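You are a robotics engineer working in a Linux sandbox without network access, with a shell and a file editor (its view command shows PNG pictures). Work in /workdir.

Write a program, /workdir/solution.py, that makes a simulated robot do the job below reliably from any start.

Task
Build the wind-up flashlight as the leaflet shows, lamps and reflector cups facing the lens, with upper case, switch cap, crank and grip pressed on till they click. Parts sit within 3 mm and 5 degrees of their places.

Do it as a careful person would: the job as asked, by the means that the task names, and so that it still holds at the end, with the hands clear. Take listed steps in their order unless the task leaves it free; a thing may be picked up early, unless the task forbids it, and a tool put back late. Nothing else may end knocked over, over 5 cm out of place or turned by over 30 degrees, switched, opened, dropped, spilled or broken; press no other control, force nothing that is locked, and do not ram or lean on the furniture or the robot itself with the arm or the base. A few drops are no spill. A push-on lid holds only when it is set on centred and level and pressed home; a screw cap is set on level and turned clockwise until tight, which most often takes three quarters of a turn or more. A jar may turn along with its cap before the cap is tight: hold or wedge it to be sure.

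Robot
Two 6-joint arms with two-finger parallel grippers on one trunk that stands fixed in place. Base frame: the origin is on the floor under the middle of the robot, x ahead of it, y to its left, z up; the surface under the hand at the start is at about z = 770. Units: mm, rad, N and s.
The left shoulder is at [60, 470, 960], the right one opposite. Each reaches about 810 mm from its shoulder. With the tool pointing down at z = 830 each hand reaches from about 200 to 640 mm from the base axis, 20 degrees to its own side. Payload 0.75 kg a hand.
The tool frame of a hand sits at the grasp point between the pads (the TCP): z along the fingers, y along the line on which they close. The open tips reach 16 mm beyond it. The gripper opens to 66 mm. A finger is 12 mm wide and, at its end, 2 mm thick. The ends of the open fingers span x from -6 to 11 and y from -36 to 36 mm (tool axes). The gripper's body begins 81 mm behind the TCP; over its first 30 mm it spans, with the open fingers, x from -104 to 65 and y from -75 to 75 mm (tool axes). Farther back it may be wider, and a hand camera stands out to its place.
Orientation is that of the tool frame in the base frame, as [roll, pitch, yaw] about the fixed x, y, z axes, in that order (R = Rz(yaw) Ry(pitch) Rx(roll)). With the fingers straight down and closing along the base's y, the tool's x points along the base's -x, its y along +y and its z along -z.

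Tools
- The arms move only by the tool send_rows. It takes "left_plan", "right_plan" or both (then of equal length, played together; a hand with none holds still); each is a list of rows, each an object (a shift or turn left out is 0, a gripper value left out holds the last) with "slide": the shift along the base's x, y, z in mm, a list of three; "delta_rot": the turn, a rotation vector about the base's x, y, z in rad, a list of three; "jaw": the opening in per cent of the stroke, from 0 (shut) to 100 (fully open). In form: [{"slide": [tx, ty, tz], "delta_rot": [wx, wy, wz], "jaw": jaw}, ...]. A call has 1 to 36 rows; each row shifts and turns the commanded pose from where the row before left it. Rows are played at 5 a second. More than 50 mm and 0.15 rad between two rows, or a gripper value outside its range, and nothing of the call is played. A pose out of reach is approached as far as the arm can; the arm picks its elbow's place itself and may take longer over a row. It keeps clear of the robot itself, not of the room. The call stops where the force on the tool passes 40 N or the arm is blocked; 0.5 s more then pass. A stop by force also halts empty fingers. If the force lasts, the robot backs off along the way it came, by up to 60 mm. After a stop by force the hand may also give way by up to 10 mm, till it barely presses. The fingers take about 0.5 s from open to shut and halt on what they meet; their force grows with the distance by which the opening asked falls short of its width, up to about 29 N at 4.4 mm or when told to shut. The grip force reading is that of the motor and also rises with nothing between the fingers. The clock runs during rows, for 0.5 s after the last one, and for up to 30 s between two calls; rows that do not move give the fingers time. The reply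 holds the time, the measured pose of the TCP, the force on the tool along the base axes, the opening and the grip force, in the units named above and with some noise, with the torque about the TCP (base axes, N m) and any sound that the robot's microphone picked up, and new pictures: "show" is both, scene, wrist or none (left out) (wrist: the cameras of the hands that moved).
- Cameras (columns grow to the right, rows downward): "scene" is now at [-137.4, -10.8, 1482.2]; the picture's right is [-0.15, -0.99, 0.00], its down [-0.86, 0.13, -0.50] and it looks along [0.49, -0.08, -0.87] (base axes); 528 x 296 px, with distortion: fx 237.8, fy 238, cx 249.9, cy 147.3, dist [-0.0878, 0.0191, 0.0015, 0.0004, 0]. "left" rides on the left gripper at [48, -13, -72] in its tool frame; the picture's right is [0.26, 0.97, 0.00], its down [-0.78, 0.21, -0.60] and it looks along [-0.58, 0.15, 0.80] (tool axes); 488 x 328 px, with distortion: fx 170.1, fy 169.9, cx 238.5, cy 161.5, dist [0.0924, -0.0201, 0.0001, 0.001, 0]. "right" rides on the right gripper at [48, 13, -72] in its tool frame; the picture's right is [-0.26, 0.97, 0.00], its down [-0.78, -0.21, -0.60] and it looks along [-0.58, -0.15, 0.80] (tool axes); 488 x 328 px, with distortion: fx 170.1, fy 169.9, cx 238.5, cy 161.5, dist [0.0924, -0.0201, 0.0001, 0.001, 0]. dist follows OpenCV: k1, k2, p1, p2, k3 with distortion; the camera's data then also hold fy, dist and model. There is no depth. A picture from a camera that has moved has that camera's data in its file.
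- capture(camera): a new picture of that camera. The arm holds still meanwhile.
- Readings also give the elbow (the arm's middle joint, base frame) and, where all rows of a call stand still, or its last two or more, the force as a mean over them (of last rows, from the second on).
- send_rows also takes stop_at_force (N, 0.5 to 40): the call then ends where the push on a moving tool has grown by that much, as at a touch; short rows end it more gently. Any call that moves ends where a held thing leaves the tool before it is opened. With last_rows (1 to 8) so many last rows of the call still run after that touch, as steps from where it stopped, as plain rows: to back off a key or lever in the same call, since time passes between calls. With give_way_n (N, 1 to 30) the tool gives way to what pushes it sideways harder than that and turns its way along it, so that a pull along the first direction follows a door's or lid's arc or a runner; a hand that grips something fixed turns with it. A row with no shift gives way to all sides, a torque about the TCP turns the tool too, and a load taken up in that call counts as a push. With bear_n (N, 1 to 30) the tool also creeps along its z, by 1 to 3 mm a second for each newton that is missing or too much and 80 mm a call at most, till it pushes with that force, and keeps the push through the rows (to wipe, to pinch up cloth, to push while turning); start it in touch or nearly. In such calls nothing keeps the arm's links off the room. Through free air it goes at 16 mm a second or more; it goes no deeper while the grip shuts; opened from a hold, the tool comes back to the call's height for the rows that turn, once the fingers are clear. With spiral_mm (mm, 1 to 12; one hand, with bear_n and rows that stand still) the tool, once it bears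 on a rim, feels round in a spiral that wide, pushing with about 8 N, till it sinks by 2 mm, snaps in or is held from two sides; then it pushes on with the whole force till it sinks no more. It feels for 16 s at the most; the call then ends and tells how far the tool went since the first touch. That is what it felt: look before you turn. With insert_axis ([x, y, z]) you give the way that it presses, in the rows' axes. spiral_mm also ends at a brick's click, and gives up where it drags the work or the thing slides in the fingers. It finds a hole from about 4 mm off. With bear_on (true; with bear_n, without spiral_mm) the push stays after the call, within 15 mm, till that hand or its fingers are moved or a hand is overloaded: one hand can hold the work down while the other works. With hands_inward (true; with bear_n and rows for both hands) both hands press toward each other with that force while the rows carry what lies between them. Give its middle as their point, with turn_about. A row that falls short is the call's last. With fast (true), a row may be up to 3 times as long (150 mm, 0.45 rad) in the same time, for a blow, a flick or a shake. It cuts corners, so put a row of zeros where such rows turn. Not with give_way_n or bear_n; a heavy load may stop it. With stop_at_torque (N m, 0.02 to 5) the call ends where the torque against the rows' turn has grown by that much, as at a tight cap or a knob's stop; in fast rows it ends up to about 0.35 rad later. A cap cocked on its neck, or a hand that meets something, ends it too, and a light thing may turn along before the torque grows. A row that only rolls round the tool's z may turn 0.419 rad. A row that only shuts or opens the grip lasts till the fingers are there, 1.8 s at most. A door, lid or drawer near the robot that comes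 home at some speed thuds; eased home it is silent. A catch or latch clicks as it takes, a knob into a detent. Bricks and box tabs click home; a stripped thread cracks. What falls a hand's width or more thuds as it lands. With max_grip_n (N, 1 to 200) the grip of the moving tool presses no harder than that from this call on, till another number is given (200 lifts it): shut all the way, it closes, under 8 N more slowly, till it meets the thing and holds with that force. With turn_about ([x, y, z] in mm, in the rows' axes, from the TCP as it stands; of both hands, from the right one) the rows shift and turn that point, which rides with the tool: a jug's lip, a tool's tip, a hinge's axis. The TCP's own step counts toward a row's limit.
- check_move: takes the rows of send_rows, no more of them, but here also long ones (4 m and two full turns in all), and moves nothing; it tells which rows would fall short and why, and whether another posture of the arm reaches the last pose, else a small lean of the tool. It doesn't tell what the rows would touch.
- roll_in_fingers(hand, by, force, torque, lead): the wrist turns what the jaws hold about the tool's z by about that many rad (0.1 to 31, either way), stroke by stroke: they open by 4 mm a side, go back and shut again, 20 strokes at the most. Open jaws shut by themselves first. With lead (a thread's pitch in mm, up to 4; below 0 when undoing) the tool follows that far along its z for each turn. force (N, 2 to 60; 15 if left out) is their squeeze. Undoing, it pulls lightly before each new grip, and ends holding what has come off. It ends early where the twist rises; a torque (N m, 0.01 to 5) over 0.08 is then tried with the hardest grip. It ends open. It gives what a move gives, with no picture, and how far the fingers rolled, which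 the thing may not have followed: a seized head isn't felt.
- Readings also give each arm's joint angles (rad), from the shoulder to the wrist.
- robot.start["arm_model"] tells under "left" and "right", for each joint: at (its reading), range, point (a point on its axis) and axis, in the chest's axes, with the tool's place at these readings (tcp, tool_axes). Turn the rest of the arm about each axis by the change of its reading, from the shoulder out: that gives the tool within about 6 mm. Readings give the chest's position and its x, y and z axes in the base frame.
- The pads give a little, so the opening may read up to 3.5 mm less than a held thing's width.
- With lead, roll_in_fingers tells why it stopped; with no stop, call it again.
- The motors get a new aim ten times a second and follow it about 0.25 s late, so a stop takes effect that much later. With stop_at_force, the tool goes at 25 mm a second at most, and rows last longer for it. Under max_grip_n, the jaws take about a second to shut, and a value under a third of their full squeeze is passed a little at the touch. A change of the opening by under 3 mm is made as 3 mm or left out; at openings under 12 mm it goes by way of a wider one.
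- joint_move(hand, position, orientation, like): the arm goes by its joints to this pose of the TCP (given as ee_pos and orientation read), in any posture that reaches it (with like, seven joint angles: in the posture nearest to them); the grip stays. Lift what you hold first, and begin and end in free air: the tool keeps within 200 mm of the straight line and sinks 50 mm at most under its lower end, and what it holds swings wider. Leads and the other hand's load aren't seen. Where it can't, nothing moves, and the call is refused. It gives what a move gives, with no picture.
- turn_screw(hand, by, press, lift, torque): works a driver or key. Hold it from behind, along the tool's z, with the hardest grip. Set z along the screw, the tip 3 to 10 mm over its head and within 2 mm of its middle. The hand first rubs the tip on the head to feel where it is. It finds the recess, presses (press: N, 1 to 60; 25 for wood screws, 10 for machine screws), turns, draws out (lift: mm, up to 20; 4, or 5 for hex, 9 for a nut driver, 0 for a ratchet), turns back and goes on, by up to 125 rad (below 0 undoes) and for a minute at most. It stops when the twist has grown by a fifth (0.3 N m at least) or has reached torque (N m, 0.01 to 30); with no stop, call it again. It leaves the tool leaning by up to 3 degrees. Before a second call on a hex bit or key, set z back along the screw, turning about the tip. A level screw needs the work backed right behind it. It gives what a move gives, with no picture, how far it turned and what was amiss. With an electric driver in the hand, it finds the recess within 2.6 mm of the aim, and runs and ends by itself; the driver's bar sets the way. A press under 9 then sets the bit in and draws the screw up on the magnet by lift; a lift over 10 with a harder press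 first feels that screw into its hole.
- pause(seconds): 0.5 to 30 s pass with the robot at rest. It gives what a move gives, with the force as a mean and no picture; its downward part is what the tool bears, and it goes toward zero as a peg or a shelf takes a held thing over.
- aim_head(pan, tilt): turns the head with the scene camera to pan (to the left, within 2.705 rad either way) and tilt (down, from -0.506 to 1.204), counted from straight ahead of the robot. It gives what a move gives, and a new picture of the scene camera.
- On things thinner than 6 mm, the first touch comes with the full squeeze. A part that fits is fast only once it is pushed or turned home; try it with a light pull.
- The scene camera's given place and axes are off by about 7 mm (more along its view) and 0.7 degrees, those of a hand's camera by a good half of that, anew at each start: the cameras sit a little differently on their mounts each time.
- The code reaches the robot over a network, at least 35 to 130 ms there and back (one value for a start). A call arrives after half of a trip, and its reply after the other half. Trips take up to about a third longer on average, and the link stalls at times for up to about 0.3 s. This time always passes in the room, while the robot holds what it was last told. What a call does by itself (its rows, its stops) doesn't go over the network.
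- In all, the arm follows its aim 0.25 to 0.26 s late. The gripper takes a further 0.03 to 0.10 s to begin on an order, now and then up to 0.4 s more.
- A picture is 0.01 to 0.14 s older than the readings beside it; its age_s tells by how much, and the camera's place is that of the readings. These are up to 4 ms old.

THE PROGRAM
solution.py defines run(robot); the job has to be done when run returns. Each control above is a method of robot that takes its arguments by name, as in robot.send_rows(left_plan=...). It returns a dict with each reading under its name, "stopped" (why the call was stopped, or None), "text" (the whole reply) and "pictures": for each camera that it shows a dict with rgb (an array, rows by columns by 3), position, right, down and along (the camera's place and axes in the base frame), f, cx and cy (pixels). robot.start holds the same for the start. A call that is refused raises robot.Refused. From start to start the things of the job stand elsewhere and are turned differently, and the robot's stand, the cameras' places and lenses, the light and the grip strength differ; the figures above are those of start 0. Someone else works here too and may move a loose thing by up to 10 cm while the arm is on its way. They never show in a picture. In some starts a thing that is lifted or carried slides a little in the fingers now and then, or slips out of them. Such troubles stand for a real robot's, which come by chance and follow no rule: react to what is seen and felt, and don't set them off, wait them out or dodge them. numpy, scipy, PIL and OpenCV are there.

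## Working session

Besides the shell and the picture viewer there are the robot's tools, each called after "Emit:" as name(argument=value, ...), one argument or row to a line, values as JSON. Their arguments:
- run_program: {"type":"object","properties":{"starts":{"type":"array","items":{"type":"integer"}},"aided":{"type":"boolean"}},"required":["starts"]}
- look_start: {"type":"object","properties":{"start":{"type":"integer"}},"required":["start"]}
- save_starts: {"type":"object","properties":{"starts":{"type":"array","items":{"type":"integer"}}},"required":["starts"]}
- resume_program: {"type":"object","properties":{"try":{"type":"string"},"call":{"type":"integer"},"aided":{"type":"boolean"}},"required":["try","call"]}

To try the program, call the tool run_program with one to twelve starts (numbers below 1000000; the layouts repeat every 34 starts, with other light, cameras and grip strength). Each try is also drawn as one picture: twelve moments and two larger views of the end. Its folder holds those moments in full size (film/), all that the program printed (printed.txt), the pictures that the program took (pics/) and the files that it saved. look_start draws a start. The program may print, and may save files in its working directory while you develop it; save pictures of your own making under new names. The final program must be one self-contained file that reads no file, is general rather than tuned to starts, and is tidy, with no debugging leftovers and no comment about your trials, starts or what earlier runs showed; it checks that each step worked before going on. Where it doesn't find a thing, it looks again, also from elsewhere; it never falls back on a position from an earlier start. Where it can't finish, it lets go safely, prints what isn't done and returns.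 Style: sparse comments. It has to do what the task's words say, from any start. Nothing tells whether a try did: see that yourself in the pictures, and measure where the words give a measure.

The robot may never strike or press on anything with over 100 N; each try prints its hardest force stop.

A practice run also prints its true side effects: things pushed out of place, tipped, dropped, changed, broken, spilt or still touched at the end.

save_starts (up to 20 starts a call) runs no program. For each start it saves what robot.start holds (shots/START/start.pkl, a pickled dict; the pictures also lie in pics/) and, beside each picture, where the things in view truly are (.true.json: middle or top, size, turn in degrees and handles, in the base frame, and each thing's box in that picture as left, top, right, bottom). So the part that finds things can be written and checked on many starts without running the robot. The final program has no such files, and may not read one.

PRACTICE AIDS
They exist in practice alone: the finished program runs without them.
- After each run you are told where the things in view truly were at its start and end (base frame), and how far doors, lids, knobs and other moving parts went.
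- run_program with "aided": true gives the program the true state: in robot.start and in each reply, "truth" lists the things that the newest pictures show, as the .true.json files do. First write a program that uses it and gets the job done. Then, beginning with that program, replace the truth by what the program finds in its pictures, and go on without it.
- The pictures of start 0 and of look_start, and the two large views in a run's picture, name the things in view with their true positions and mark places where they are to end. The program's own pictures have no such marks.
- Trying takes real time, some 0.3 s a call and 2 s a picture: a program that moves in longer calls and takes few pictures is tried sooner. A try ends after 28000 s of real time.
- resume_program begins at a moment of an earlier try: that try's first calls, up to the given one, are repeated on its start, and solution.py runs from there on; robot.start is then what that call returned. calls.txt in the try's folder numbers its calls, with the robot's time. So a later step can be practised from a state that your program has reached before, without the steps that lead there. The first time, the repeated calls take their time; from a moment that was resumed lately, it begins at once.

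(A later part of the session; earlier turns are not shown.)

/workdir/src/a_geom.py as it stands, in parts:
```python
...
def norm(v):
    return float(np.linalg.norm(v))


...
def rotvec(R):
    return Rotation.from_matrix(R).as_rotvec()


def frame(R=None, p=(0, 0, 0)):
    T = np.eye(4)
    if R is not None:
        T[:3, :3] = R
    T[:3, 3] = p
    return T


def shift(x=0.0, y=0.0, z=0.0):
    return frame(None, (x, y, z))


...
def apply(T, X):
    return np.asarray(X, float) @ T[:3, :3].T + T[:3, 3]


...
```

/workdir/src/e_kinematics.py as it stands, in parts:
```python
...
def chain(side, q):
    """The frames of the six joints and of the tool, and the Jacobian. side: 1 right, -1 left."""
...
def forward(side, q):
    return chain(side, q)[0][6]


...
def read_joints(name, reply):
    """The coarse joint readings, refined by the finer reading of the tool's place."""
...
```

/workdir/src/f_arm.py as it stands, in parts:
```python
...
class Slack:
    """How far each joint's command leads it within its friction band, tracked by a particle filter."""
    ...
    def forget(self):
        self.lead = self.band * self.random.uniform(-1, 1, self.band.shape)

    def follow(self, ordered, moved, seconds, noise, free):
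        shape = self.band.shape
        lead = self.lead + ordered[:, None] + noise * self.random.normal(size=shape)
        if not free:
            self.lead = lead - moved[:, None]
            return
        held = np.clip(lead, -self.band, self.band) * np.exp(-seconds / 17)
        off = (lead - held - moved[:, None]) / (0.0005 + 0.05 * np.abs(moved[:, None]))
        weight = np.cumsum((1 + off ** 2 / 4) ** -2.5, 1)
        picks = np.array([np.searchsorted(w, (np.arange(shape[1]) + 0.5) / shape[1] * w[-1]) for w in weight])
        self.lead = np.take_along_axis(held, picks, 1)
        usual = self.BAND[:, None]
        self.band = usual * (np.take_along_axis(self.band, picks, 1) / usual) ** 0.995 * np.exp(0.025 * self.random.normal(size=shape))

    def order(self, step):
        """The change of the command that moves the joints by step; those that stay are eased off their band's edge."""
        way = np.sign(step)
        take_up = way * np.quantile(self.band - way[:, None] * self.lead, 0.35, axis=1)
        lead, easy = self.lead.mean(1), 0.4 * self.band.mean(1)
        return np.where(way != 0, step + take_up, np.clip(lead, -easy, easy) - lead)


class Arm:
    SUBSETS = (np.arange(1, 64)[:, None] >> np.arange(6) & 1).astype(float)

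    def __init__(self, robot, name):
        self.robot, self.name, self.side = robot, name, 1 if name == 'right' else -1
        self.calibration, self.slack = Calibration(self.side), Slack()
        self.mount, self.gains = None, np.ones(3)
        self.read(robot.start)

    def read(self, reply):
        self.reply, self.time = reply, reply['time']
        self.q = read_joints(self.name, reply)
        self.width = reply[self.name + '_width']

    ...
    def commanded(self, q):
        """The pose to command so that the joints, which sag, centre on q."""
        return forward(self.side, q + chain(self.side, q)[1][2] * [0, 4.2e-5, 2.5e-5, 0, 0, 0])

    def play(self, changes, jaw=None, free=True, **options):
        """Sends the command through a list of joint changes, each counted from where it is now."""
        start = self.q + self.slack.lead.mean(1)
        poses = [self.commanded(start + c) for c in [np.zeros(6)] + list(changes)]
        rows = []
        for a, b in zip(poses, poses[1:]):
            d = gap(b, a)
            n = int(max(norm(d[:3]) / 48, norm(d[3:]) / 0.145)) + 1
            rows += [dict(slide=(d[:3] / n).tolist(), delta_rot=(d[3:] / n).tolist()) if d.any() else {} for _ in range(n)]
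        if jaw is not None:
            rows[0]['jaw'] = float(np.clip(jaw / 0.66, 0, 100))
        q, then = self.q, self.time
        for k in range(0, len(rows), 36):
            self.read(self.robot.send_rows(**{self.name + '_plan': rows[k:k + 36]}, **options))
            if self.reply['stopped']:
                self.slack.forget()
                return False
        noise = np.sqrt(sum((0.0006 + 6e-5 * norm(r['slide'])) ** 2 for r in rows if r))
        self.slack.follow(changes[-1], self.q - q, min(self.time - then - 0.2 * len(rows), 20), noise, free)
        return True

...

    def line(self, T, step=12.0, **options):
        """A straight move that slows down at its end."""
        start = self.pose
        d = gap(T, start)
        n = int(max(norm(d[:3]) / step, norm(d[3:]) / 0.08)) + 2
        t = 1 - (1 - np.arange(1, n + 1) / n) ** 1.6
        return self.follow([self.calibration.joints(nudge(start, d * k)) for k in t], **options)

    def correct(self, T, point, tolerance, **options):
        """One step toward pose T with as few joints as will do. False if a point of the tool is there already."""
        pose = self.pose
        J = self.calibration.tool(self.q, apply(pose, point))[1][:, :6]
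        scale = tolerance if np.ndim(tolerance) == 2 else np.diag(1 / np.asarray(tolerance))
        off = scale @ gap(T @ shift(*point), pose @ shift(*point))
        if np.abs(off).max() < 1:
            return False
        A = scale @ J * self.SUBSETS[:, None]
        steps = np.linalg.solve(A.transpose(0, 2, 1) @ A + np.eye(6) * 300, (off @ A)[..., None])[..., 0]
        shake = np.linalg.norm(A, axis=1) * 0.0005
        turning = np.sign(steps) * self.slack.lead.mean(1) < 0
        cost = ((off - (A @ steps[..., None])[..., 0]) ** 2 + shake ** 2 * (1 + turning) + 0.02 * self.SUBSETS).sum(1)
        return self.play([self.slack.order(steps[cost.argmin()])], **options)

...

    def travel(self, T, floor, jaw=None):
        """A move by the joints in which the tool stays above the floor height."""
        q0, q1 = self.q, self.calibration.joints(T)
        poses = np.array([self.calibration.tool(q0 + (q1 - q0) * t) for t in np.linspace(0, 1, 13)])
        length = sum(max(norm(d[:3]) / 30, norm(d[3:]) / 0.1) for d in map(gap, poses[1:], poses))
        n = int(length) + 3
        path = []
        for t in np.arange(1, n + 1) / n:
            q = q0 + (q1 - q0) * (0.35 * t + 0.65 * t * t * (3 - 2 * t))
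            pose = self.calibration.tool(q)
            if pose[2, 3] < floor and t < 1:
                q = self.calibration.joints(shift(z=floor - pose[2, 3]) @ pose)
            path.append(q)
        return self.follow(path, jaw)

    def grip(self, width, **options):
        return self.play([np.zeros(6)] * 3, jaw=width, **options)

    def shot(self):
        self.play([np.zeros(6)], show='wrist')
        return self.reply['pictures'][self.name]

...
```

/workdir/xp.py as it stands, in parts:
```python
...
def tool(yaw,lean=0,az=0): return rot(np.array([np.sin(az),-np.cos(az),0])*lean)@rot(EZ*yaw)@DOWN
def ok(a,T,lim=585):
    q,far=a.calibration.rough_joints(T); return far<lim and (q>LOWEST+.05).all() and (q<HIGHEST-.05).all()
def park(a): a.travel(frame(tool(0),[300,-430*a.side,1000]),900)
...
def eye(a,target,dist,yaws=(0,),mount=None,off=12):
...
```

```bash
cd /workdir; cat >> xp.py <<'E'
def spy(a,log):
    f=a.slack.follow
    def g(ordered,moved,seconds,noise,free):
        e=dict(ordered=ordered,moved=moved,seconds=seconds,lead=a.slack.lead.mean(1),band=a.slack.band.mean(1),q=a.q,r={k:v for k,v in a.reply.items() if k.startswith(a.name)},tag=getattr(a,'tag',''))
        log.append(e); f(ordered,moved,seconds,noise,free)
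    a.slack.follow=g
E
cat > solution.py <<'E'
import sys; sys.path.insert(0,'/workdir')
from xp import *
def run(robot):
    A={h:Arm(robot,h) for h in('left','right')}; a=A['left']; park(A['right']); log=[]; spy(a,log); rng=np.random.default_rng(0)
    T=frame(tool(-.3,.4,-.8),[400,100,900]); a.travel(T,870)
    for j in range(6):
        a.tag='j%d'%j; e=np.eye(6)[j]*1e-3; b=Slack.BAND[j]*1e3
        for s in(1,-1):
            a.play([s*e*(2*b+4)],free=False)
            for k in range(10): a.play([s*e*2],free=False)
        a.play([e*b],free=False)
    pickle.dump(log,open('log.pkl','wb'))
    for j in range(6):
        M=np.array([e['moved'] for e in log if e['tag']=='j%d'%j])*1e3
        print(j,M[:,j].round(1).tolist(),'others',M.std(0).round(1))
    print(np.array([e['seconds'] for e in log])[-10:])
E
```

```text
(no output)
```

Emit:
run_program(
  starts=[0],
)

```text
start 0: the program ran to its end; ended at 116 s after 140 calls; force stops 0; side effects: none; picture: runs/014_start0/film.png
truly, at the start (base frame, mm): dynamo middle [303.0, 185.0, 791.0], turned 111.0 degrees; storage cell middle [359.0, 199.0, 789.0], turned 135.0 degrees; storage cell middle [383.0, 251.0, 789.0], turned -106.0 degrees; small gear middle [444.0, 388.0, 779.0], turned -43.0 degrees; middle gear middle [345.0, 366.0, 781.0], turned 5.0 degrees; drive gear middle [274.0, 279.0, 792.0], turned -115.0 degrees; lamp board middle [420.0, -65.0, 794.0], turned -90.0 degrees; triple reflector middle [496.0, -178.0, 776.0], turned 14.0 degrees; front lens middle [420.0, -125.0, 794.0], turned -90.0 degrees; upper case middle [310.0, 70.0, 792.0], turned -90.0 degrees; switch cap middle [267.0, -205.0, 783.0], turned -155.0 degrees; winding crank middle [259.0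, -77.0, 786.0], turned 79.0 degrees; crank grip middle [323.0, -48.0, 786.0], turned 54.0 degrees; dead battery middle [298.0, 480.0, 798.0], turned 147.0 degrees; new white battery middle [262.0, 480.0, 798.0], turned 147.0 degrees; flashlight leaflet middle [602.0, 180.0, 903.0], turned -91.0 degrees
truly, at the end (base frame, mm): dynamo middle [303.0, 185.0, 791.0], turned 111.0 degrees; storage cell middle [359.0, 199.0, 789.0], turned 135.0 degrees; storage cell middle [383.0, 251.0, 789.0], turned -106.0 degrees; small gear middle [444.0, 388.0, 779.0], turned -43.0 degrees; middle gear middle [345.0, 366.0, 781.0], turned 5.0 degrees; drive gear middle [274.0, 279.0, 792.0], turned -115.0 degrees; lamp board middle [420.0, -65.0, 794.0], turned -90.0 degrees; triple reflector middle [496.0, -178.0, 776.0], turned 14.0 degrees; front lens middle [420.0, -125.0, 794.0], turned -90.0 degrees; upper case middle [310.0, 70.0, 792.0], turned -90.0 degrees; switch cap middle [267.0, -205.0, 783.0], turned -155.0 degrees; winding crank middle [259.0, -77.0, 786.0], turned 79.0 degrees; lower case middle [420.0, 70.0, 796.0], turned -90.0 degrees; assembly board middle [360.0, 70.0, 779.0], turned -90.0 degrees; flashlight leaflet middle [602.0, 180.0, 903.0], turned -91.0 degrees; flat battery box middle [558.0, -135.0, 791.0], turned -81.0 degrees
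0 [8.4, -0.2, 1.5, 1.2, 3.6, 0.0, 0.8, 2.1, 3.7, 5.2, -0.0, -1.7, -5.3, -1.8, -1.8, -2.0, -3.5, -1.0, -4.4, -0.9, -2.0, -2.4, -0.1] others [3.1 0.8 0.9 2.8 1.6 3.2]
1 [26.6, 3.3, 2.7, 1.1, 0.5, 0.2, 5.6, 0.5, 0.5, 4.9, 1.5, -3.0, -6.9, -0.4, -0.4, -1.2, -0.8, -3.6, -0.3, -2.1, -1.1, -2.5, -2.6] others [0.4 6.1 0.4 3.7 2.4 3.8]
2 [15.4, 4.7, 1.2, 0.9, 0.2, 0.2, 4.5, 3.8, 0.9, -0.7, 1.9, -4.0, -0.8, -5.6, -0.4, -5.2, -3.0, -3.1, 0.2, -3.0, -1.9, -5.0, 1.0] others [0.2 0.4 4.3 2.1 3.3 1.2]
3 [4.8, 0.2, -0.1, 11.2, -0.3, 0.0, 0.0, 0.0, 8.5, 1.7, -0.0, -0.4, 0.4, -10.2, -1.7, -0.0, -0.0, -0.0, -11.1, 0.0, -0.0, -0.8, -0.0] others [0.2 0.1 0.4 4.5 1.2 3.5]
4 [4.0, 3.2, 0.0, 8.8, -0.0, 0.1, -0.5, 6.5, 0.7, 0.1, -0.5, -6.7, 0.0, 0.0, -0.1, 0.5, -5.1, -0.2, -0.1, -6.7, -0.1, -0.0, 0.0] others [0.2 0.2 0.4 1.4 3.4 2.1]
5 [10.8, 0.9, 0.2, -0.1, 6.9, 4.0, 0.1, -0.1, 0.1, 7.0, 0.0, -7.2, -0.0, -0.0, 0.0, -1.7, -0.0, -12.2, 0.1, -0.0, 0.0, -7.0, 3.1] others [0.2 0.2 0.6 2.  1.9 4.6]
[0.5 0.6 0.6 0.6 0.6 0.6 0.6 0.6 0.7 0.6]
```

```bash
cd /workdir; sed -n 5,7p runs/014_start0/calls.txt | cut -c1-400; cat > t15.py <<'E'
from dev import *
L=pickle.load(open('runs/014_start0/log.pkl','rb'))
for tag in('j5','j0'):
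  for e in [e for e in L if e['tag']==tag][:23]:
    T=forward(-1,e['q']); print(tag,(e['moved']*1e3).round(1),(Rotation.from_matrix(T[:3,:3]).as_euler('xyz')*1e3).round(1),T[:3,3].round(1),e['r']['left_moment'])
E
OMP_NUM_THREADS=1 python t15.py
```

```text
5 9.1 s send_rows
6 9.9 s send_rows
7 10.7 s send_rows
j5 [ 0.  -0.   0.  -0.1 -0.  10.8] [-2953.9   324.2  2879.2] [401.4  97.8 888.2] [0.1, 0.12, 0.04]
j5 [-0.4 -0.   0.4  1.8 -1.7  0.9] [-2951.5   324.3  2882.1] [401.5  97.7 888.2] [0.11, 0.04, -0.03]
j5 [ 0.6  0.  -0.  -0.1 -0.   0.2] [-2951.5   324.3  2881.6] [401.3  97.5 888.2] [0.04, 0.01, -0.04]
j5 [-0.2 -0.  -0.   0.8 -0.  -0.1] [-2950.9   323.9  2882.3] [401.3  97.5 888.2] [0.05, -0.01, -0.02]
j5 [-0.1  0.2  0.   0.3 -0.1  6.9] [-2948.5   322.4  2889.8] [401.3  97.5 888.1] [0.03, 0.09, -0.01]
j5 [ 0.3 -0.1  0.1 -0.3  0.1  4. ] [-2947.4   321.6  2893.4] [401.2  97.5 888.1] [0.01, 0.04, 0.06]
j5 [ 0.2  0.   0.  -0.8  0.   0.1] [-2948.    322.   2892.8] [401.2  97.5 888.1] [0.01, 0.05, 0.03]
j5 [-0.2 -0.  -0.   0.8 -0.  -0.1] [-2947.4   321.6  2893.4] [401.2  97.5 888.1] [0.05, 0.04, 0.05]
j5 [ 0.1 -0.1  0.1 -0.8  0.1  0.1] [-2948.1   321.9  2892.9] [401.2  97.5 888.1] [0.05, 0.05, -0.02]
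j5 [-0.  -0.2  0.7 -0.  -0.7  7. ] [-2945.8   320.7  2900.1] [401.2  97.6 888. ] [0.07, 0.03, 0.0]
j5 [0. 0. 0. 0. 0. 0.] [-2945.8   320.7  2900.1] [401.2  97.6 888. ] [0.05, 0.04, -0.03]
j5 [ 0.1 -0.2  0.1 -0.2  2.1 -7.2] [-2949.4   320.4  2892.1] [400.9  97.9 887.9] [-0.13, -0.13, -0.01]
j5 [-0.1  0.1 -0.1 -0.  -0.1 -0. ] [-2949.4   320.6  2892.2] [401.   97.9 887.9] [-0.09, -0.09, 0.0]
j5 [ 0.   0.4 -0.7  0.   0.7 -0. ] [-2949.6   320.3  2892.2] [401.   97.8 887.9] [-0.11, -0.12, -0.01]
j5 [0. 0. 0. 0. 0. 0.] [-2949.6   320.3  2892.2] [401.   97.8 887.9] [-0.08, -0.12, 0.03]
j5 [ 0.   0.3 -0.7 -5.3  1.3 -1.7] [-2954.8   322.5  2886.4] [401.5  98.3 887.9] [0.05, 0.07, 0.03]
j5 [-0.1 -0.   0.  -1.5 -0.  -0. ] [-2955.9   323.2  2885.4] [401.7  98.5 887.9] [0.03, 0.08, 0.02]
j5 [  0.2   0.1  -0.2   6.9   0.1 -12.2] [-2954.6   322.2  2877.6] [401.   97.8 887.9] [-0.01, -0.05, -0.01]
j5 [-0.3 -0.2  0.3  1.1  0.1  0.1] [-2953.8   321.5  2878.7] [400.9  97.9 887.9] [0.01, -0.05, -0.04]
j5 [-0.1 -0.1  0.1 -0.   0.1 -0. ] [-2953.9   321.4  2878.8] [400.9  98.  887.9] [0.11, 0.06, -0.02]
j5 [ 0.1 -0.4  0.8  0.  -0.6  0. ] [-2953.7   321.5  2878.7] [400.8  98.  887.9] [0.11, 0.09, 0.0]
j5 [-0.1 -0.2  2.5 -0.8 -8.6 -7. ] [-2953.1   328.5  2872. ] [401.4  97.5 887.8] [-0.07, -0.03, -0.01]
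j5 [-0.   0.1 -0.3 -2.1  1.9  3.1] [-2954.7   327.5  2873.4] [401.5  97.9 887.7] [-0.15, -0.13, -0.01]
j0 [ 8.4 -0.  -0.1  3.3 -2.2 -4.9] [-2944.    347.9  2869.2] [399.2  95.1 900.9] [0.07, 0.0, -0.01]
j0 [-0.2 -0.2 -0.3  3.6  0.2 -3.2] [-2942.1   347.1  2868.8] [399.   94.8 901.1] [-0.02, 0.01, -0.01]
j0 [ 1.5  0.7 -1.  -0.1  0.1  1. ] [-2941.7   347.1  2868.3] [398.6  94.1 901. ] [0.09, 0.12, -0.03]
j0 [ 1.2  0.1 -0.4 -0.2 -0.   1.9] [-2941.    347.1  2869.1] [398.3  93.6 901.1] [0.05, 0.09, 0.0]
j0 [ 3.6  3.5 -3.7 -1.7 -0.2  2.1] [-2941.3   347.9  2866.5] [397.8  91.8 900.7] [-0.13, -0.03, 0.05]
j0 [ 0.  -0.  -0.2 -0.1 -0.3 -0. ] [-2941.1   348.4  2866.5] [397.9  91.7 900.8] [-0.14, -0.1, 0.01]
j0 [ 0.8 -0.5 -0.2  5.1  2.  -7.1] [-2940.3   346.3  2861.8] [396.9  91.2 901. ] [0.12, 0.04, -0.03]
j0 [ 2.1 -0.1  0.3  0.2  0.1 -0. ] [-2940.4   345.9  2859.8] [396.   90.6 900.9] [0.14, 0.07, -0.01]
j0 [ 3.7  0.2 -0.1 -6.8 -2.   5.3] [-2942.8   349.7  2857. ] [395.5  89.6 901. ] [0.12, 0.14, 0.0]
j0 [ 5.2 -0.   0.2 -7.1 -1.6  4.9] [-2945.9   353.4  2852.1] [394.4  88.3 901.1] [0.08, 0.11, 0.01]
j0 [-0.   0.2 -0.3  3.8 -1.5 -5.2] [-2943.8   353.9  2849.8] [394.3  87.7 901.2] [0.17, 0.06, 0.0]
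j0 [-1.7  0.8 -1.3  2.2 -2.1  2.2] [-2939.7   354.5  2855.9] [395.2  87.5 901.4] [0.11, 0.12, 0.02]
j0 [-5.3 -0.   0.2  0.8 -1.9 -2. ] [-2938.8   355.9  2859.9] [397.3  89.  901.5] [0.11, 0.07, -0.03]
j0 [-1.8 -0.   0.3  0.  -0.  -2. ] [-2939.7   356.1  2859.6] [397.9  89.7 901.4] [0.17, 0.09, -0.02]
j0 [-1.8 -0.1  0.8  1.8 -1.4 -3.3] [-2939.    356.5  2859.4] [398.5  90.1 901.3] [0.13, 0.1, -0.01]
j0 [-2.   0.7 -1.3  0.1  5.1  3.1] [-2940.4   352.2  2863.9] [398.9  91.2 901. ] [-0.08, -0.11, 0.03]
j0 [-3.5  0.2  0.   0.   0.1  0.1] [-2940.5   352.   2867.5] [400.2  92.4 900.9] [-0.05, -0.14, -0.03]
j0 [-1.  -0.   0.1  0.3 -0.  -3. ] [-2941.3   352.5  2865.5] [400.5  92.8 900.9] [-0.03, -0.08, -0.01]
j0 [-4.4  0.9 -0.8  1.7 -0.2 -5. ] [-2941.7   352.8  2865.8] [402.2  93.9 900.8] [-0.04, -0.08, -0.04]
j0 [-0.9  0.1  0.   2.2 -2.   1.1] [-2938.4   353.1  2869.9] [402.5  93.8 900.9] [0.12, 0.11, 0.0]
j0 [-2.  -0.6  0.5  0.1 -1.5 -0. ] [-2937.4   354.4  2872.2] [403.3  94.3 901.1] [0.15, 0.09, -0.03]
j0 [-2.4  0.5  0.  -0.6 -0.2 -0.2] [-2938.1   354.4  2874. ] [404.3  95.2 900.9] [0.13, 0.05, -0.02]
j0 [-0.1  0.1  0.2 -0.   0.  -0. ] [-2938.3   354.1  2874. ] [404.3  95.3 900.8] [0.13, 0.12, 0.03]
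```

```bash
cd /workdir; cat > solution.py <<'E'
import sys; sys.path.insert(0,'/workdir')
from xp import *
def run(robot):
    R=DOWN.copy(); p=np.array(robot.start['left_ee_pos']); log=[]
    def go(rows,tag):
        nonlocal R,p
        for d,w in rows: R=rot(w)@R; p=p+d
        r=robot.send_rows(left_plan=[dict(slide=list(map(float,d)),delta_rot=list(map(float,w))) for d,w in rows])
        log.append((tag,R,p,read_joints('left',r),r['left_ee_pos'],r['left_moment'],r['left_contact_force']))
    Z=np.zeros(3)
    go([([5,-10,-10],[-.031,-.043,-.052])]*8,'go')
    for k in(2,0,1):
        go([(Z,np.eye(3)[k]*.03)],'pre')
        for i in range(36): go([(Z,np.eye(3)[k]*.001)],'r%d'%k)
    for k in(0,1,2):
        go([(np.eye(3)[k]*10,Z)]*3,'pre'); go([(np.eye(3)[k]*2,Z)]*3,'pre')
        for i in range(22): go([(np.eye(3)[k]*.2,Z)],'t%d'%k)
    pickle.dump(log,open('log.pkl','wb'))
    for a,b in zip(log,log[1:]):
        d=(b[3]-a[3])*1e3
        if b[0][0]=='r' and abs(d).max()>1.5: print(b[0],(Rotation.from_matrix(b[1]).as_euler('xyz')*1e3).round(1),d.round(1))
    for k in range(3): print(k,np.diff([e[4][k] for e in log if e[0]=='t%d'%k]).round(1).tolist())
E
```

```text
(no output)
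```

Emit:
run_program(
  starts=[0],
)

```text
start 0: the program ran to its end; ended at 149 s after 184 calls; force stops 0; side effects: none; picture: runs/015_start0/film.png
truly, at the start (base frame, mm): dynamo middle [303.0, 185.0, 791.0], turned 111.0 degrees; storage cell middle [359.0, 199.0, 789.0], turned 135.0 degrees; storage cell middle [383.0, 251.0, 789.0], turned -106.0 degrees; small gear middle [444.0, 388.0, 779.0], turned -43.0 degrees; middle gear middle [345.0, 366.0, 781.0], turned 5.0 degrees; drive gear middle [274.0, 279.0, 792.0], turned -115.0 degrees; lamp board middle [420.0, -65.0, 794.0], turned -90.0 degrees; triple reflector middle [496.0, -178.0, 776.0], turned 14.0 degrees; front lens middle [420.0, -125.0, 794.0], turned -90.0 degrees; upper case middle [310.0, 70.0, 792.0], turned -90.0 degrees; switch cap middle [267.0, -205.0, 783.0], turned -155.0 degrees; winding crank middle [259.0, -77.0, 786.0], turned 79.0 degrees; crank grip middle [323.0, -48.0, 786.0], turned 54.0 degrees; dead battery middle [298.0, 480.0, 798.0], turned 147.0 degrees; new white battery middle [262.0, 480.0, 798.0], turned 147.0 degrees; flashlight leaflet middle [602.0, 180.0, 903.0], turned -91.0 degrees
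truly, at the end (base frame, mm): dynamo middle [303.0, 185.0, 791.0], turned 111.0 degrees; storage cell middle [359.0, 199.0, 789.0], turned 135.0 degrees; storage cell middle [383.0, 251.0, 789.0], turned -106.0 degrees; small gear middle [444.0, 388.0, 779.0], turned -43.0 degrees; middle gear middle [345.0, 366.0, 781.0], turned 5.0 degrees; drive gear middle [274.0, 279.0, 792.0], turned -115.0 degrees; lamp board middle [420.0, -65.0, 794.0], turned -90.0 degrees; triple reflector middle [496.0, -178.0, 776.0], turned 14.0 degrees; front lens middle [420.0, -125.0, 794.0], turned -90.0 degrees; upper case middle [310.0, 70.0, 792.0], turned -90.0 degrees; switch cap middle [267.0, -205.0, 783.0], turned -155.0 degrees; winding crank middle [259.0, -77.0, 786.0], turned 79.0 degrees; crank grip middle [323.0, -48.0, 786.0], turned 54.0 degrees; flashlight leaflet middle [602.0, 180.0, 903.0], turned -91.0 degrees; lower case middle [420.0, 70.0, 796.0], turned -90.0 degrees; assembly board middle [360.0, 70.0, 779.0], turned -90.0 degrees
r2 [-2963.6   383.5  2786.9] [-0.5  0.3  0.4  5.7  0.1 -2.1]
r2 [-2963.6   383.5  2789.9] [ 0.1  3.4 -0.3 -0.  -0.1 -1. ]
r2 [-2963.6   383.5  2790.9] [-0.   0.8  0.2  0.  -0.1  5.1]
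r2 [-2963.6   383.5  2795.9] [  2.    0.1   0.6 -14.1  -3.6  18.9]
r2 [-2963.6   383.5  2798.9] [ 0.5  0.2  0.1 -1.5 -0.7  0.2]
r2 [-2963.6   383.5  2801.9] [ 0.   0.2  0.   0.  -0.  10.9]
r2 [-2963.6   383.5  2810.9] [ 1.5 -0.1  0.4 -3.6 -4.6 13.1]
r2 [-2963.6   383.5  2818.9] [ 1.   0.   0.9  0.1 -1.4  1.8]
r0 [-2995.2   373.6  2808.3] [-0.2  1.2 -2.  -0.2  2.1 -0.1]
r0 [-3001.3   371.6  2806.1] [ 0.5  0.  -0.3 -1.5 -0.1  0.2]
r0 [-3002.3   371.3  2805.7] [  3.4   0.   -0.2 -11.   -0.    9.3]
r0 [-3005.3   370.3  2804.6] [ 0.2  1.7 -1.3 -5.1  8.4  5.8]
r0 [-3013.4   367.6  2801.7] [  6.   -0.   -0.1 -12.2  -0.3  14. ]
r0 [-3016.4   366.6  2800.6] [ 0.5  0.7 -1.2 -1.5  1.5  0.2]
r0 [-3018.5   366.   2799.9] [ 0.2  2.  -1.7 -3.3  9.3  4.8]
r0 [-3019.5   365.6  2799.5] [-0.1  1.1 -0.5  0.3  0.  -1.7]
r0 [-3020.5   365.3  2799.1] [ 0.1  0.  -0.3 -0.2 -0.2  1.7]
r0 [-3024.5   363.9  2797.7] [-0.4  0.8 -1.2 -0.2  2.  -0. ]
r0 [-3025.5   363.6  2797.3] [ 0.7  1.  -0.5 -5.8  0.1 -1.8]
r0 [-3029.5   362.2  2795.9] [  1.8   0.8  -0.7 -10.5  -0.7  10.7]
r0 [-3030.5   361.9  2795.6] [ 3.  -0.5 -0.7 -1.9  1.   1.5]
r1 [-3019.4   332.7  2799.3] [-0.4  0.1 -0.9  1.7  0.1 -0.2]
r1 [-3018.4   329.9  2799.7] [-1.1  4.8 -4.3  3.4  4.9 -3.2]
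r1 [-3017.7   328.   2799.9] [-0.5 -0.  -0.2  0.1 -0.1 -1.8]
r1 [-3016.6   325.2  2800.3] [-1.8  1.2 -3.6  3.2  8.8 -3. ]
r1 [-3014.5   319.5  2800.9] [ 0.2  2.9 -2.1  2.3  4.9 -3.8]
r1 [-3013.1   315.8  2801.4] [ -3.6   1.3  -1.5  14.    2.  -11.5]
r1 [-3012.7   314.8  2801.5] [-1.5  0.3 -1.6  2.   2.3 -2.1]
r1 [-3010.6   309.2  2802.1] [-0.2  0.5 -0.6  3.8  3.3 -3.2]
r1 [-3007.8   301.6  2803. ] [-1.6  1.9 -0.8  3.3  5.8 -3.8]
r1 [-3007.5   300.7  2803.1] [-0.1  0.1 -0.1 -0.1 -0.1  2. ]
0 [0.6, 0.2, 0.1, 0.1, 0.4, 0.3, 0.1, 0.5, 0.1, 0.3, 0.1, 0.3, 0.1, 0.0, 0.1, 0.6, 0.2, -0.1, 0.1, 0.1, 0.2]
1 [0.1, 0.0, 0.1, 0.6, 0.7, 0.0, 0.1, 0.1, 0.1, -0.1, 0.0, 0.1, 0.0, 0.7, 0.1, 0.0, 0.1, 0.5, 0.0, 0.1, 0.8]
2 [0.7, 0.3, 0.4, 0.4, 0.6, 0.3, 0.3, 0.3, 0.3, 0.3, 0.2, 0.2, 0.2, 0.3, 0.2, 0.2, 0.3, 0.4, 0.1, 0.3, 0.2]
```

```bash
cd /workdir; cat > t16.py <<'E'
from dev import *
import itertools
L=pickle.load(open('runs/015_start0/log.pkl','rb'))
idx=[i for i in range(1,len(L)) if L[i][0][0]=='r']
W=np.array([rotvec(forward(-1,L[i][3])[:3,:3]@forward(-1,L[i-1][3])[:3,:3].T)*1e3 for i in idx])
C={}
for nm,F in(('R',lambda R:R),('RD',lambda R:R@DOWN),('RX',lambda R:R@np.diag([1.,-1,-1])),('Ry',lambda R:R@rot(EY*np.pi/2)),('Ry-',lambda R:R@rot(-EY*np.pi/2))):
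    C[nm+' rotvec']=lambda R,F=F:rotvec(F(R)); C[nm+' quat']=lambda R,F=F:Rotation.from_matrix(F(R)).as_quat(canonical=True)
    for cols in((0,1),(1,2),(0,2),(0,1,2)): C[nm+' m%s'%(cols,)]=lambda R,F=F,cols=cols:F(R)[:,cols].ravel()
    for q in('xyz','xzy','yxz','yzx','zxy','zyx','zyz','zxz'): C[nm+' '+q]=lambda R,F=F,q=q:Rotation.from_matrix(F(R)).as_euler(q)
out=[]
mag=np.linalg.norm(W,axis=1)
for nm,f in C.items():
    V=np.array([f(e[1]) for e in L])
    for s in(.01,.005,.002,.02,.5*DEG,DEG):
        Q=np.round(V/s); ev=np.array([np.linalg.norm(Q[i]-Q[i-1]) for i in idx])
        if ev.std()>0: out.append((np.corrcoef(ev,mag)[0,1],nm,s))
print(sorted(out)[::-1][:6])
for i,w in zip(idx,W):
    if norm(w)>2.5: print(i,L[i][0],w.round(1),(rotvec(L[i][1])*100).round(2))
E
OMP_NUM_THREADS=1 python t16.py
```

```text
[(np.float64(0.2780744053240986), 'RX zyx', 0.01), (np.float64(0.2672321296749776), 'RX zxy', 0.005), (np.float64(0.2606773999247985), 'Ry- m(1, 2)', 0.008726646259971648), (np.float64(0.2606773999247985), 'Ry m(1, 2)', 0.008726646259971648), (np.float64(0.2606773999247985), 'RX m(0, 1)', 0.008726646259971648), (np.float64(0.2606773999247985), 'RD m(0, 1)', 0.008726646259971648)]
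4 r2 [-3.3  3.   0.8] [ 53.7  272.39 -33.89]
7 r2 [ 2.   2.2 -1. ] [ 53.29 272.44 -33.81]
8 r2 [-0.9  2.2  4.7] [ 53.15 272.46 -33.79]
13 r2 [ 4.  -4.3 10. ] [ 52.46 272.55 -33.66]
19 r2 [-3.   3.2 10. ] [ 51.63 272.65 -33.51]
28 r2 [-3.2 -1.8  9.6] [ 50.39 272.8  -33.28]
46 r0 [ 5.4 -3.7  0.8] [ 50.16 274.03 -27.91]
49 r0 [7.2 6.  2.8] [ 50.24 274.11 -27.5 ]
57 r0 [ 4.9 -3.6  2.2] [ 50.45 274.32 -26.41]
62 r0 [6.6 7.1 2.7] [ 50.59 274.45 -25.73]
69 r0 [ 5.2 -3.  -4.7] [ 50.77 274.64 -24.78]
73 r0 [ 4.4 -3.8  4.1] [ 50.88 274.74 -24.24]
74 r0 [ 0.8 -0.9 -2.4] [ 50.9  274.77 -24.1 ]
79 r1 [ 1.5  5.6 -0.7] [ 50.95 278.06 -25.19]
84 r1 [ 2.   6.4 -0. ] [ 50.95 278.54 -25.35]
90 r1 [ 2.4  5.1 -3. ] [ 50.96 279.13 -25.55]
94 r1 [-6.8  6.6 -2. ] [ 50.97 279.51 -25.68]
101 r1 [-0.3  4.  -1.6] [ 50.97 280.19 -25.9 ]
109 r1 [ 2.2  6.6 -1.1] [ 50.98 280.96 -26.16]
```

```bash
cd /workdir; cat > t16.py <<'E'
from dev import *
L=pickle.load(open('runs/015_start0/log.pkl','rb'))
print(L[-1][3])
for tag in('t0','t1','t2'):
    I=[i for i in range(1,len(L)) if L[i][0]==tag]
    D=np.array([L[i][3]-L[i-1][3] for i in I])*1e3
    J=chain(-1,L[I[0]][3])[1]; print(tag,'ideal',np.linalg.solve(J,np.eye(6)[int(tag[1])]*.2)*1e3)
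    for j in range(6): print('  ',j,' '.join('%4.1f'%x for x in D[:,j]))
for tag in('r2','r0'):
    I=[i for i in range(1,len(L)) if L[i][0]==tag]
    D=np.array([L[i][3]-L[i-1][3] for i in I])*1e3
    J=chain(-1,L[I[0]][3])[1]; print(tag,'ideal',np.linalg.solve(J,np.eye(6)[3+int(tag[1])]*.001)*1e3)
    for j in range(6): print('  ',j,' '.join('%3.0f'%x if abs(x)>.6 else '  .' for x in D[:,j]))
E
OMP_NUM_THREADS=1 python t16.py
```

```text
[0.46 0.06 1.77 0.11 1.03 0.05]
t0 ideal [-0.28  0.52 -0.7   0.1   0.2  -0.32]
   0 -0.7  0.0 -0.0  0.1 -0.1  0.7 -0.0  0.1 -0.5 -0.1 -1.1 -0.0 -2.1 -0.1 -0.0  0.1 -1.8 -0.0 -0.1  0.1  0.0 -0.0
   1  1.1  1.7  0.1  0.8  0.1  3.1  1.4 -0.0  0.3  0.3  0.0  0.4 -0.1 -0.1  0.2  0.4  2.7  0.7 -0.4  0.0  1.5  0.1
   2 -3.4 -3.2 -0.4 -1.4 -0.1 -3.5 -1.4 -0.2 -0.8 -0.9 -0.1 -0.4  0.2 -0.2 -0.7 -0.2 -1.6 -1.1  0.2 -0.3 -1.2 -0.4
   3 -0.3  0.0 -0.0  0.0 -0.0  0.2  0.1 -0.0 -0.2 -0.1 -0.0  0.2  1.7 -0.0 -0.0  0.0  0.3 -0.0 -0.0  0.0  0.1 -0.1
   4  1.8  1.4 -0.3  0.8 -0.1  1.8  0.2 -0.3 -0.5  0.6 -0.0 -0.1  0.1 -0.1  0.7 -0.3  1.4  0.3  0.3 -0.1  1.1 -0.4
   5 -0.1 -0.0 -0.0  0.0 -0.0  0.1  0.0 -0.0 -0.0 -0.0 -2.1  0.3 -2.2 -0.0  0.0  0.0 -2.8  0.0 -0.0  0.0  0.0 -0.0
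t1 ideal [-0.48 -0.28  0.37  0.17 -0.04 -0.58]
   0 -2.3 -0.1  0.1 -0.0 -1.8 -2.3  0.1 -0.1 -0.1 -0.1  0.4 -0.0 -0.1 -0.0 -1.8 -0.1  0.1 -0.2 -1.8  0.0 -0.2 -1.9
   1 -0.4 -0.2 -0.6 -0.5  0.1 -0.8 -0.1 -0.6 -1.5 -0.6 -0.1 -0.2 -0.2 -0.2 -0.4 -0.6 -0.3 -0.1 -0.7  0.2 -0.7 -0.4
   2  1.1  0.2  0.6  0.9  0.1  0.4  0.2  0.6  0.4  0.9  0.4 -0.0  0.2 -0.0  0.6  0.9  0.1  0.1 -0.2 -0.5  0.4  0.7
   3  1.7 -0.0  0.1 -0.0  0.4  1.7  0.0 -0.1  0.2  0.0  0.1  0.0  0.0  0.0 -0.1  0.0  0.0 -0.1  1.5  0.0 -0.1  0.3
   4 -0.4  0.2 -0.2 -1.1  0.0 -0.0  0.1 -0.1  0.4 -0.5  0.3  0.1  0.2  0.1 -0.2 -0.5  0.2  0.1  0.2  1.5 -0.2  0.5
   5 -3.2 -0.0  0.1 -0.0 -2.1 -2.2  0.0 -0.0 -1.7 -0.0  0.0  0.0  0.1  0.0 -1.2 -0.0  0.0 -0.0 -2.1  0.0 -0.0 -3.7
t2 ideal [-0.   -0.18 -0.46 -0.04  0.64  0.09]
   0 -0.1 -0.3 -0.1  0.1 -0.2  0.1  0.1  0.3 -0.1  0.0 -0.1 -0.0 -0.2 -0.1  0.1  0.3 -0.1 -0.1 -0.2  0.0 -0.0  0.0
   1  0.2 -0.8 -0.7  0.2 -0.5 -0.8  0.1  0.2 -0.2 -0.6 -0.4 -0.1  0.1 -0.5 -0.3 -0.5 -0.3 -0.0 -0.5  0.1 -0.5 -0.5
   2 -1.4 -0.9 -0.2 -2.0 -0.5 -0.6 -1.1 -1.3 -0.8 -0.1 -0.3 -0.5 -0.8  0.1 -0.4 -0.3 -0.5 -1.0 -0.5 -0.8 -0.2 -0.0
   3 -0.1 -0.1 -0.1  0.1 -0.1  0.1  0.0 -0.2 -0.1 -0.0 -0.0 -0.0 -0.0 -0.0  0.1 -0.0  0.1 -0.0 -0.1 -0.1  0.0 -0.0
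   4  1.3 -0.1 -0.1  3.9 -0.2  0.1  0.6  1.0  0.5 -0.0  0.0  0.4  0.5  0.3 -0.1  0.3  1.9  1.3 -0.2  1.9  0.1 -0.7
   5  0.0 -0.0 -0.0  0.1 -0.0  0.0  0.0  1.6  0.0 -0.0 -0.0  0.0 -0.0 -0.0  0.0  0.0  0.2 -0.0 -0.0 -0.1  0.0 -0.0
r2 ideal [ 0.24 -0.05  0.06 -0.69 -0.15  1.63]
   0   .   .   .   .   .   .   .   .   .   .   .   2   .   .   .   .   .   .   .   .   .   .   .   .   .   .   1   .   .   .   .   .   .   .   1   .
   1   .   .   .   .   .   3   1   .   .   .   .   .   .   .   .   .   .   .   .   .   .   .   1   .   .   .   .   .   .   .   .   .   .   .   .   .
   2   1   .   .   .   .   .   .   .   .   .   .   1   .   .   .   .   1   .   .   .  -1   .   .   .   .   .   .   .   .   .   .   .   .   1   1   .
   3  -1   .   6   .   .   .   .   .   .   .   . -14   .   .  -2   .   .   .   .   .   .   .   .   .   .   .  -4   .   .   .   .  -1   .   .   .   .
   4  -1   .   .   .   .   .   .   .   .   .   .  -4   .   .  -1   .  -1   .   .   .   1   .   .   .   .   .  -5   .   .   .   .   .   .  -1  -1   .
   5   .   .  -2   .   .  -1   5   .   .   .   .  19   .   .   .   .   .  11   .   1   .   .   .   .   .   .  13   .   .   1   .   .   .   .   2   .
r0 ideal [ 0.45  0.26 -0.5  -1.37  0.77  1.12]
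   0   .   .   .   .   .   .   .   3   .   .   .   .   .   .   .   .   1   .   6   .   .   .   .   .   .   .   .   .   .   .   1   .   .   .   2   3
   1   1   .   .   .   .   .   .   .   .   .   2   .   .   .   .   .   .   .   .   .   .   1   .   2   1   .   .   .   .   1   1   .   .   .   1   .
   2  -2   .   .   .   .   .   .   .   .   .  -1   .  -1   .   .  -1   .   .   .   .   .  -1   .  -2   .   .  -1   .   .  -1   .  -1   .   .  -1  -1
   3   .   .   .   .   .   .  -2 -11   .   .  -5   .   .   .   .   .   .   . -12   .   .  -2   .  -3   .   .   .   .   .   .  -6   .   .   . -10  -2
   4   2   .   .   .   .   .   .   .   .   .   8   .   .   .   .   .   .   .   .   .   .   2   .   9   .   .   .   .   .   2   .   1   .   .  -1   1
   5   .   .   .   .   .   .   .   9   .   1   6   .   .   .   .   .   .   .  14   .   .   .   .   5  -2   2   .   .   .   .  -2   .   .   .  11   1
```

```bash
cd /workdir; python - <<'E'
s=open('src/f_arm.py').read()
i=s.index('    def follow(self, ordered'); j=s.index('class Arm:')
s=s[:i]+'''    def follow(self, ordered, moved, seconds, noise, free):
        """Updates the particles after a move. When the tool is not free, the lead beyond the band is a push."""
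        shape = self.band.shape
        lead = self.lead + ordered[:, None] + noise @ self.random.normal(size=(noise.shape[1], shape[1]))
        if not free:
            self.lead = lead - moved[:, None]
            return
        held = np.clip(lead, -self.band, self.band) * np.exp(-seconds / 17)
        off = (lead - held - moved[:, None]) / (0.0006 + 0.05 * np.abs(moved[:, None]))
        weight = np.cumsum((1 + off ** 2 / 4) ** -2.5, 1)
        picks = np.array([np.searchsorted(w, (np.arange(shape[1]) + 0.5) / shape[1] * w[-1]) for w in weight])
        self.lead = np.take_along_axis(held, picks, 1)
        usual = self.BAND[:, None]
        band = np.take_along_axis(self.band, picks, 1)
        self.band = usual * (band / usual) ** 0.995 * np.exp(0.025 * self.random.normal(size=shape))

    def best_shift(self, to_joints, to_miss, miss):
        """The shift of the command that is likeliest to remove a miss."""
        band, lead = self.band[:, ::8], self.lead[:, ::8]
        best = np.linalg.solve(to_miss @ to_joints, miss)
        for width in 5.0, 2.5, 1.2, 0.6, 0.3, 0.15:
            shifts = best + width * np.r_[np.zeros((1, 3)), self.random.normal(size=(150, 3))]
            ahead = lead + (shifts @ to_joints.T)[..., None]
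            gain = to_miss @ (ahead - 0.95 * np.clip(ahead, -band, band))
            cost = ((gain.mean(2) - miss) ** 2 + 0.4 * gain.var(2)).sum(1) + 0.004 * (shifts ** 2).sum(1)
            best = shifts[cost.argmin()]
        return best


'''+s[j:]
s=s.replace("    SUBSETS = (np.arange(1, 64)[:, None] >> np.arange(6) & 1).astype(float)\n\n","")
i=s.index('    def play('); j=s.index('    def line(')
s=s[:i]+'''    def send(self, steps, ordered=np.zeros(6), jaw=None, free=True, **options):
        """Plays steps (shift and turn) that change the joints' commands by ordered. False if stopped."""
        rows = []
        for d in steps:
            n = int(max(norm(d[:3]) / 48, norm(d[3:]) / 0.145)) + 1
            rows += [dict(slide=(d[:3] / n).tolist(), delta_rot=(d[3:] / n).tolist()) for _ in range(n)]
        if jaw is not None:
            rows[0]['jaw'] = float(np.clip(jaw / 0.66, 0, 100))
        q, then = self.q, self.time
        for k in range(0, len(rows), 36):
            self.read(self.robot.send_rows(**{self.name + '_plan': rows[k:k + 36]}, **options))
            if self.reply['stopped']:
                self.slack.forget()
                return False
        rough = np.linalg.pinv(chain(self.side, self.q)[1])[:, 3:] * 0.004 * np.any(np.array(steps)[:, 3:])
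        noise = np.c_[np.diag(0.0005 * np.any(steps) + 0.004 * np.abs(ordered)), rough]
        self.slack.follow(ordered, self.q - q, min(self.time - then - 0.2 * len(rows), 20), noise, free)
        return True

    def follow(self, path, **options):
        """Goes along joint angles, taking up the slack wherever a joint turns round."""
        path = np.vstack([self.q, path])
        band, leads = self.slack.band.mean(1), [self.slack.lead.mean(1)]
        for step in np.diff(path, axis=0):
            leads.append(np.clip(leads[-1] + 6 * step, -0.9 * band, 0.9 * band))
        aims = path + leads
        poses = [self.commanded(q) for q in aims]
        return self.send(list(map(gap, poses[1:], poses)), aims[-1] - aims[0], **options)

    def to_joints(self):
        return np.linalg.pinv(chain(self.side, self.q + self.slack.lead.mean(1))[1])[:, :3]

    def slide(self, shifts, **options):
        """Pure shifts of the command; they are carried out more finely than turns."""
        return self.send([np.r_[d, 0, 0, 0] for d in shifts], self.to_joints() @ np.sum(shifts, 0), **options)

'''+s[j:]
i=s.index('    def correct('); j=s.index('    def travel(')
s=s[:i]+'''    def step(self, point, goal, weights=(1, 1, 0.5), **options):
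        """One fine step that brings a point of the tool to a goal."""
        here = apply(self.pose, point)
        W = np.diag(weights)
        J = self.calibration.tool(self.q, here)[1][:3, :6]
        d = self.slack.best_shift(self.to_joints(), W @ J, W @ (goal - here))
        return self.slide([0.75 * d, 0.25 * d] if norm(d) > 3 else [d], **options)

    def settle(self, point, goal, tolerance=0.35, tries=6):
        for k in range(tries):
            if norm((goal - apply(self.pose, point)) * [1, 1, 0.4]) < tolerance:
                return k
            self.step(point, goal)
        return tries

'''+s[j:]
s=s.replace("return self.follow(path, jaw)","return self.follow(path, jaw=jaw)")
s=s.replace("return self.play([np.zeros(6)] * 3, jaw=width, **options)","return self.send(np.zeros((3, 6)), jaw=width, **options)").replace("self.play([np.zeros(6)], show='wrist')","self.send(np.zeros((1, 6)), show='wrist')")
open('src/f_arm.py','w').write(s)
E
cat > solution.py <<'E'
import sys; sys.path.insert(0,'/workdir')
from xp import *
def run(robot):
    A={h:Arm(robot,h) for h in('left','right')}; a=A['left']; park(A['right']); log=[]; spy(a,log); rng=np.random.default_rng(0); O=np.zeros(3); ALL=[]
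    for k in range(12):
        p=np.array([400,50,880])+[rng.uniform(-60,60),rng.uniform(-40,80),0]
        while True:
            az=np.arctan2(p[1]-470,p[0]-60); T=frame(tool(az+rng.uniform(-1.5,1.5),rng.uniform(0,45)*DEG,az+rng.uniform(-.5,.5)),p)
            if ok(a,shift(z=30)@T): break
        a.travel(shift(z=35)@T,870)
        a.line(shift(z=12)@T); e1=gap(shift(z=12)@T,a.pose)*U
        E=[]
        for z in (9,7,5.5,4,2.5,1,0):
            a.step(O,p+EZ*z); E.append(gap(shift(z=z)@T,a.pose)*U)
        n=a.settle(O,p,.25); e2=gap(T,a.pose)*U; ALL.append(E)
        print(k,e1[:3],np.linalg.norm(np.array(E)[:,:2],axis=1).round(1),n,e2)
        a.line(shift(z=30)@T)
    print(np.sqrt(np.mean(np.square(ALL),0)),a.slack.band.mean(1)*1e3)
    pickle.dump(log,open('log.pkl','wb'))
E
```

```text
(no output)
```

Emit:
run_program(
  starts=[0],
)

```text
start 0: the program ran to its end; ended at 199 s after 170 calls; force stops 0; side effects: none; picture: runs/016_start0/film.png
truly, at the start (base frame, mm): dynamo middle [303.0, 185.0, 791.0], turned 111.0 degrees; storage cell middle [359.0, 199.0, 789.0], turned 135.0 degrees; storage cell middle [383.0, 251.0, 789.0], turned -106.0 degrees; small gear middle [444.0, 388.0, 779.0], turned -43.0 degrees; middle gear middle [345.0, 366.0, 781.0], turned 5.0 degrees; drive gear middle [274.0, 279.0, 792.0], turned -115.0 degrees; lamp board middle [420.0, -65.0, 794.0], turned -90.0 degrees; triple reflector middle [496.0, -178.0, 776.0], turned 14.0 degrees; front lens middle [420.0, -125.0, 794.0], turned -90.0 degrees; upper case middle [310.0, 70.0, 792.0], turned -90.0 degrees; switch cap middle [267.0, -205.0, 783.0], turned -155.0 degrees; winding crank middle [259.0, -77.0, 786.0], turned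 79.0 degrees; crank grip middle [323.0, -48.0, 786.0], turned 54.0 degrees; dead battery middle [298.0, 480.0, 798.0], turned 147.0 degrees; new white battery middle [262.0, 480.0, 798.0], turned 147.0 degrees; flashlight leaflet middle [602.0, 180.0, 903.0], turned -91.0 degrees
truly, at the end (base frame, mm): dynamo middle [303.0, 185.0, 791.0], turned 111.0 degrees; storage cell middle [359.0, 199.0, 789.0], turned 135.0 degrees; storage cell middle [383.0, 251.0, 789.0], turned -106.0 degrees; small gear middle [444.0, 388.0, 779.0], turned -43.0 degrees; middle gear middle [345.0, 366.0, 781.0], turned 5.0 degrees; drive gear middle [274.0, 279.0, 792.0], turned -115.0 degrees; lamp board middle [420.0, -65.0, 794.0], turned -90.0 degrees; triple reflector middle [496.0, -178.0, 776.0], turned 14.0 degrees; front lens middle [420.0, -125.0, 794.0], turned -90.0 degrees; upper case middle [310.0, 70.0, 792.0], turned -90.0 degrees; switch cap middle [267.0, -205.0, 783.0], turned -155.0 degrees; winding crank middle [259.0, -77.0, 786.0], turned 79.0 degrees; assembly board middle [360.0, 70.0, 779.0], turned -90.0 degrees; lower case middle [420.0, 70.0, 796.0], turned -90.0 degrees; flat battery box middle [558.0, -135.0, 791.0], turned -81.0 degrees; flashlight leaflet middle [602.0, 180.0, 903.0], turned -91.0 degrees
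0 [ 0.86  1.36 -0.64] [0.8 0.9 0.6 0.5 0.6 0.5 0.2] 0 [-0.16 -0.17 -0.06  0.32  0.08  0.47]
1 [-0.04  1.51  0.53] [0.7 0.3 0.5 0.5 0.4 0.6 0.5] 6 [-0.62 -0.55  2.16 -0.03 -0.07  0.03]
2 [-1.45 -1.48  0.45] [1.  0.4 0.3 0.1 0.1 0.1 0.4] 2 [-0.1  -0.18  0.23 -0.63 -0.29 -0.1 ]
3 [-1.74 -0.93 -0.51] [0.5 1.  0.9 0.5 0.5 0.6 0.5] 6 [-0.12 -0.21 -0.1  -0.48 -0.03  0.19]
4 [ 0.35  0.29 -0.02] [0.3 0.2 0.  0.3 0.6 0.6 0.7] 6 [-0.21 -0.02 -0.02 -0.25 -0.29  0.18]
5 [-0.16  0.17 -1.85] [0.5 0.4 0.6 0.2 0.6 0.7 0.2] 1 [-0.15  0.17 -0.16 -0.2  -0.45 -0.17]
6 [-0.15 -0.27  3.49] [0.9 0.7 0.9 0.  0.8 1.4 0.9] 6 [-0.37  0.54 -0.17 -0.93 -0.74 -0.02]
7 [-0.1  -0.79 -0.64] [1.4 0.3 0.2 0.1 0.5 0.7 0.9] 4 [ 0.2  -0.   -0.03 -0.84 -0.77 -0.16]
8 [ 0.86 -0.85  0.99] [1.  1.2 0.8 0.7 0.9 0.6 0.4] 5 [-0.09  0.05 -0.21 -0.52 -0.67  0.13]
9 [ 0.37 -0.15  0.05] [0.2 0.9 0.5 0.2 0.7 0.2 0.8] 6 [-0.21 -0.22 -0.17 -0.85 -0.48  0.13]
10 [ 0.99  1.2  -2.45] [1.  0.6 0.9 0.2 1.1 0.2 0.3] 6 [-0.02  0.42 -0.08 -0.15 -0.21  0.03]
11 [ 0.11  0.77 -1.85] [0.3 0.4 0.4 0.8 0.2 0.3 0.3] 1 [ 0.01  0.17 -0.16  0.25 -0.2   0.08]
[[0.55 0.58 0.79 0.29 0.22 0.23]
 [0.36 0.59 0.83 0.36 0.29 0.2 ]
 [0.44 0.44 0.58 0.4  0.31 0.18]
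 [0.28 0.33 1.02 0.4  0.31 0.21]
 [0.47 0.44 0.73 0.4  0.33 0.22]
 [0.36 0.54 0.67 0.43 0.36 0.22]
 [0.44 0.36 0.38 0.44 0.37 0.22]] [ 3.17 16.23  7.65  3.42  3.82  3.12]
```

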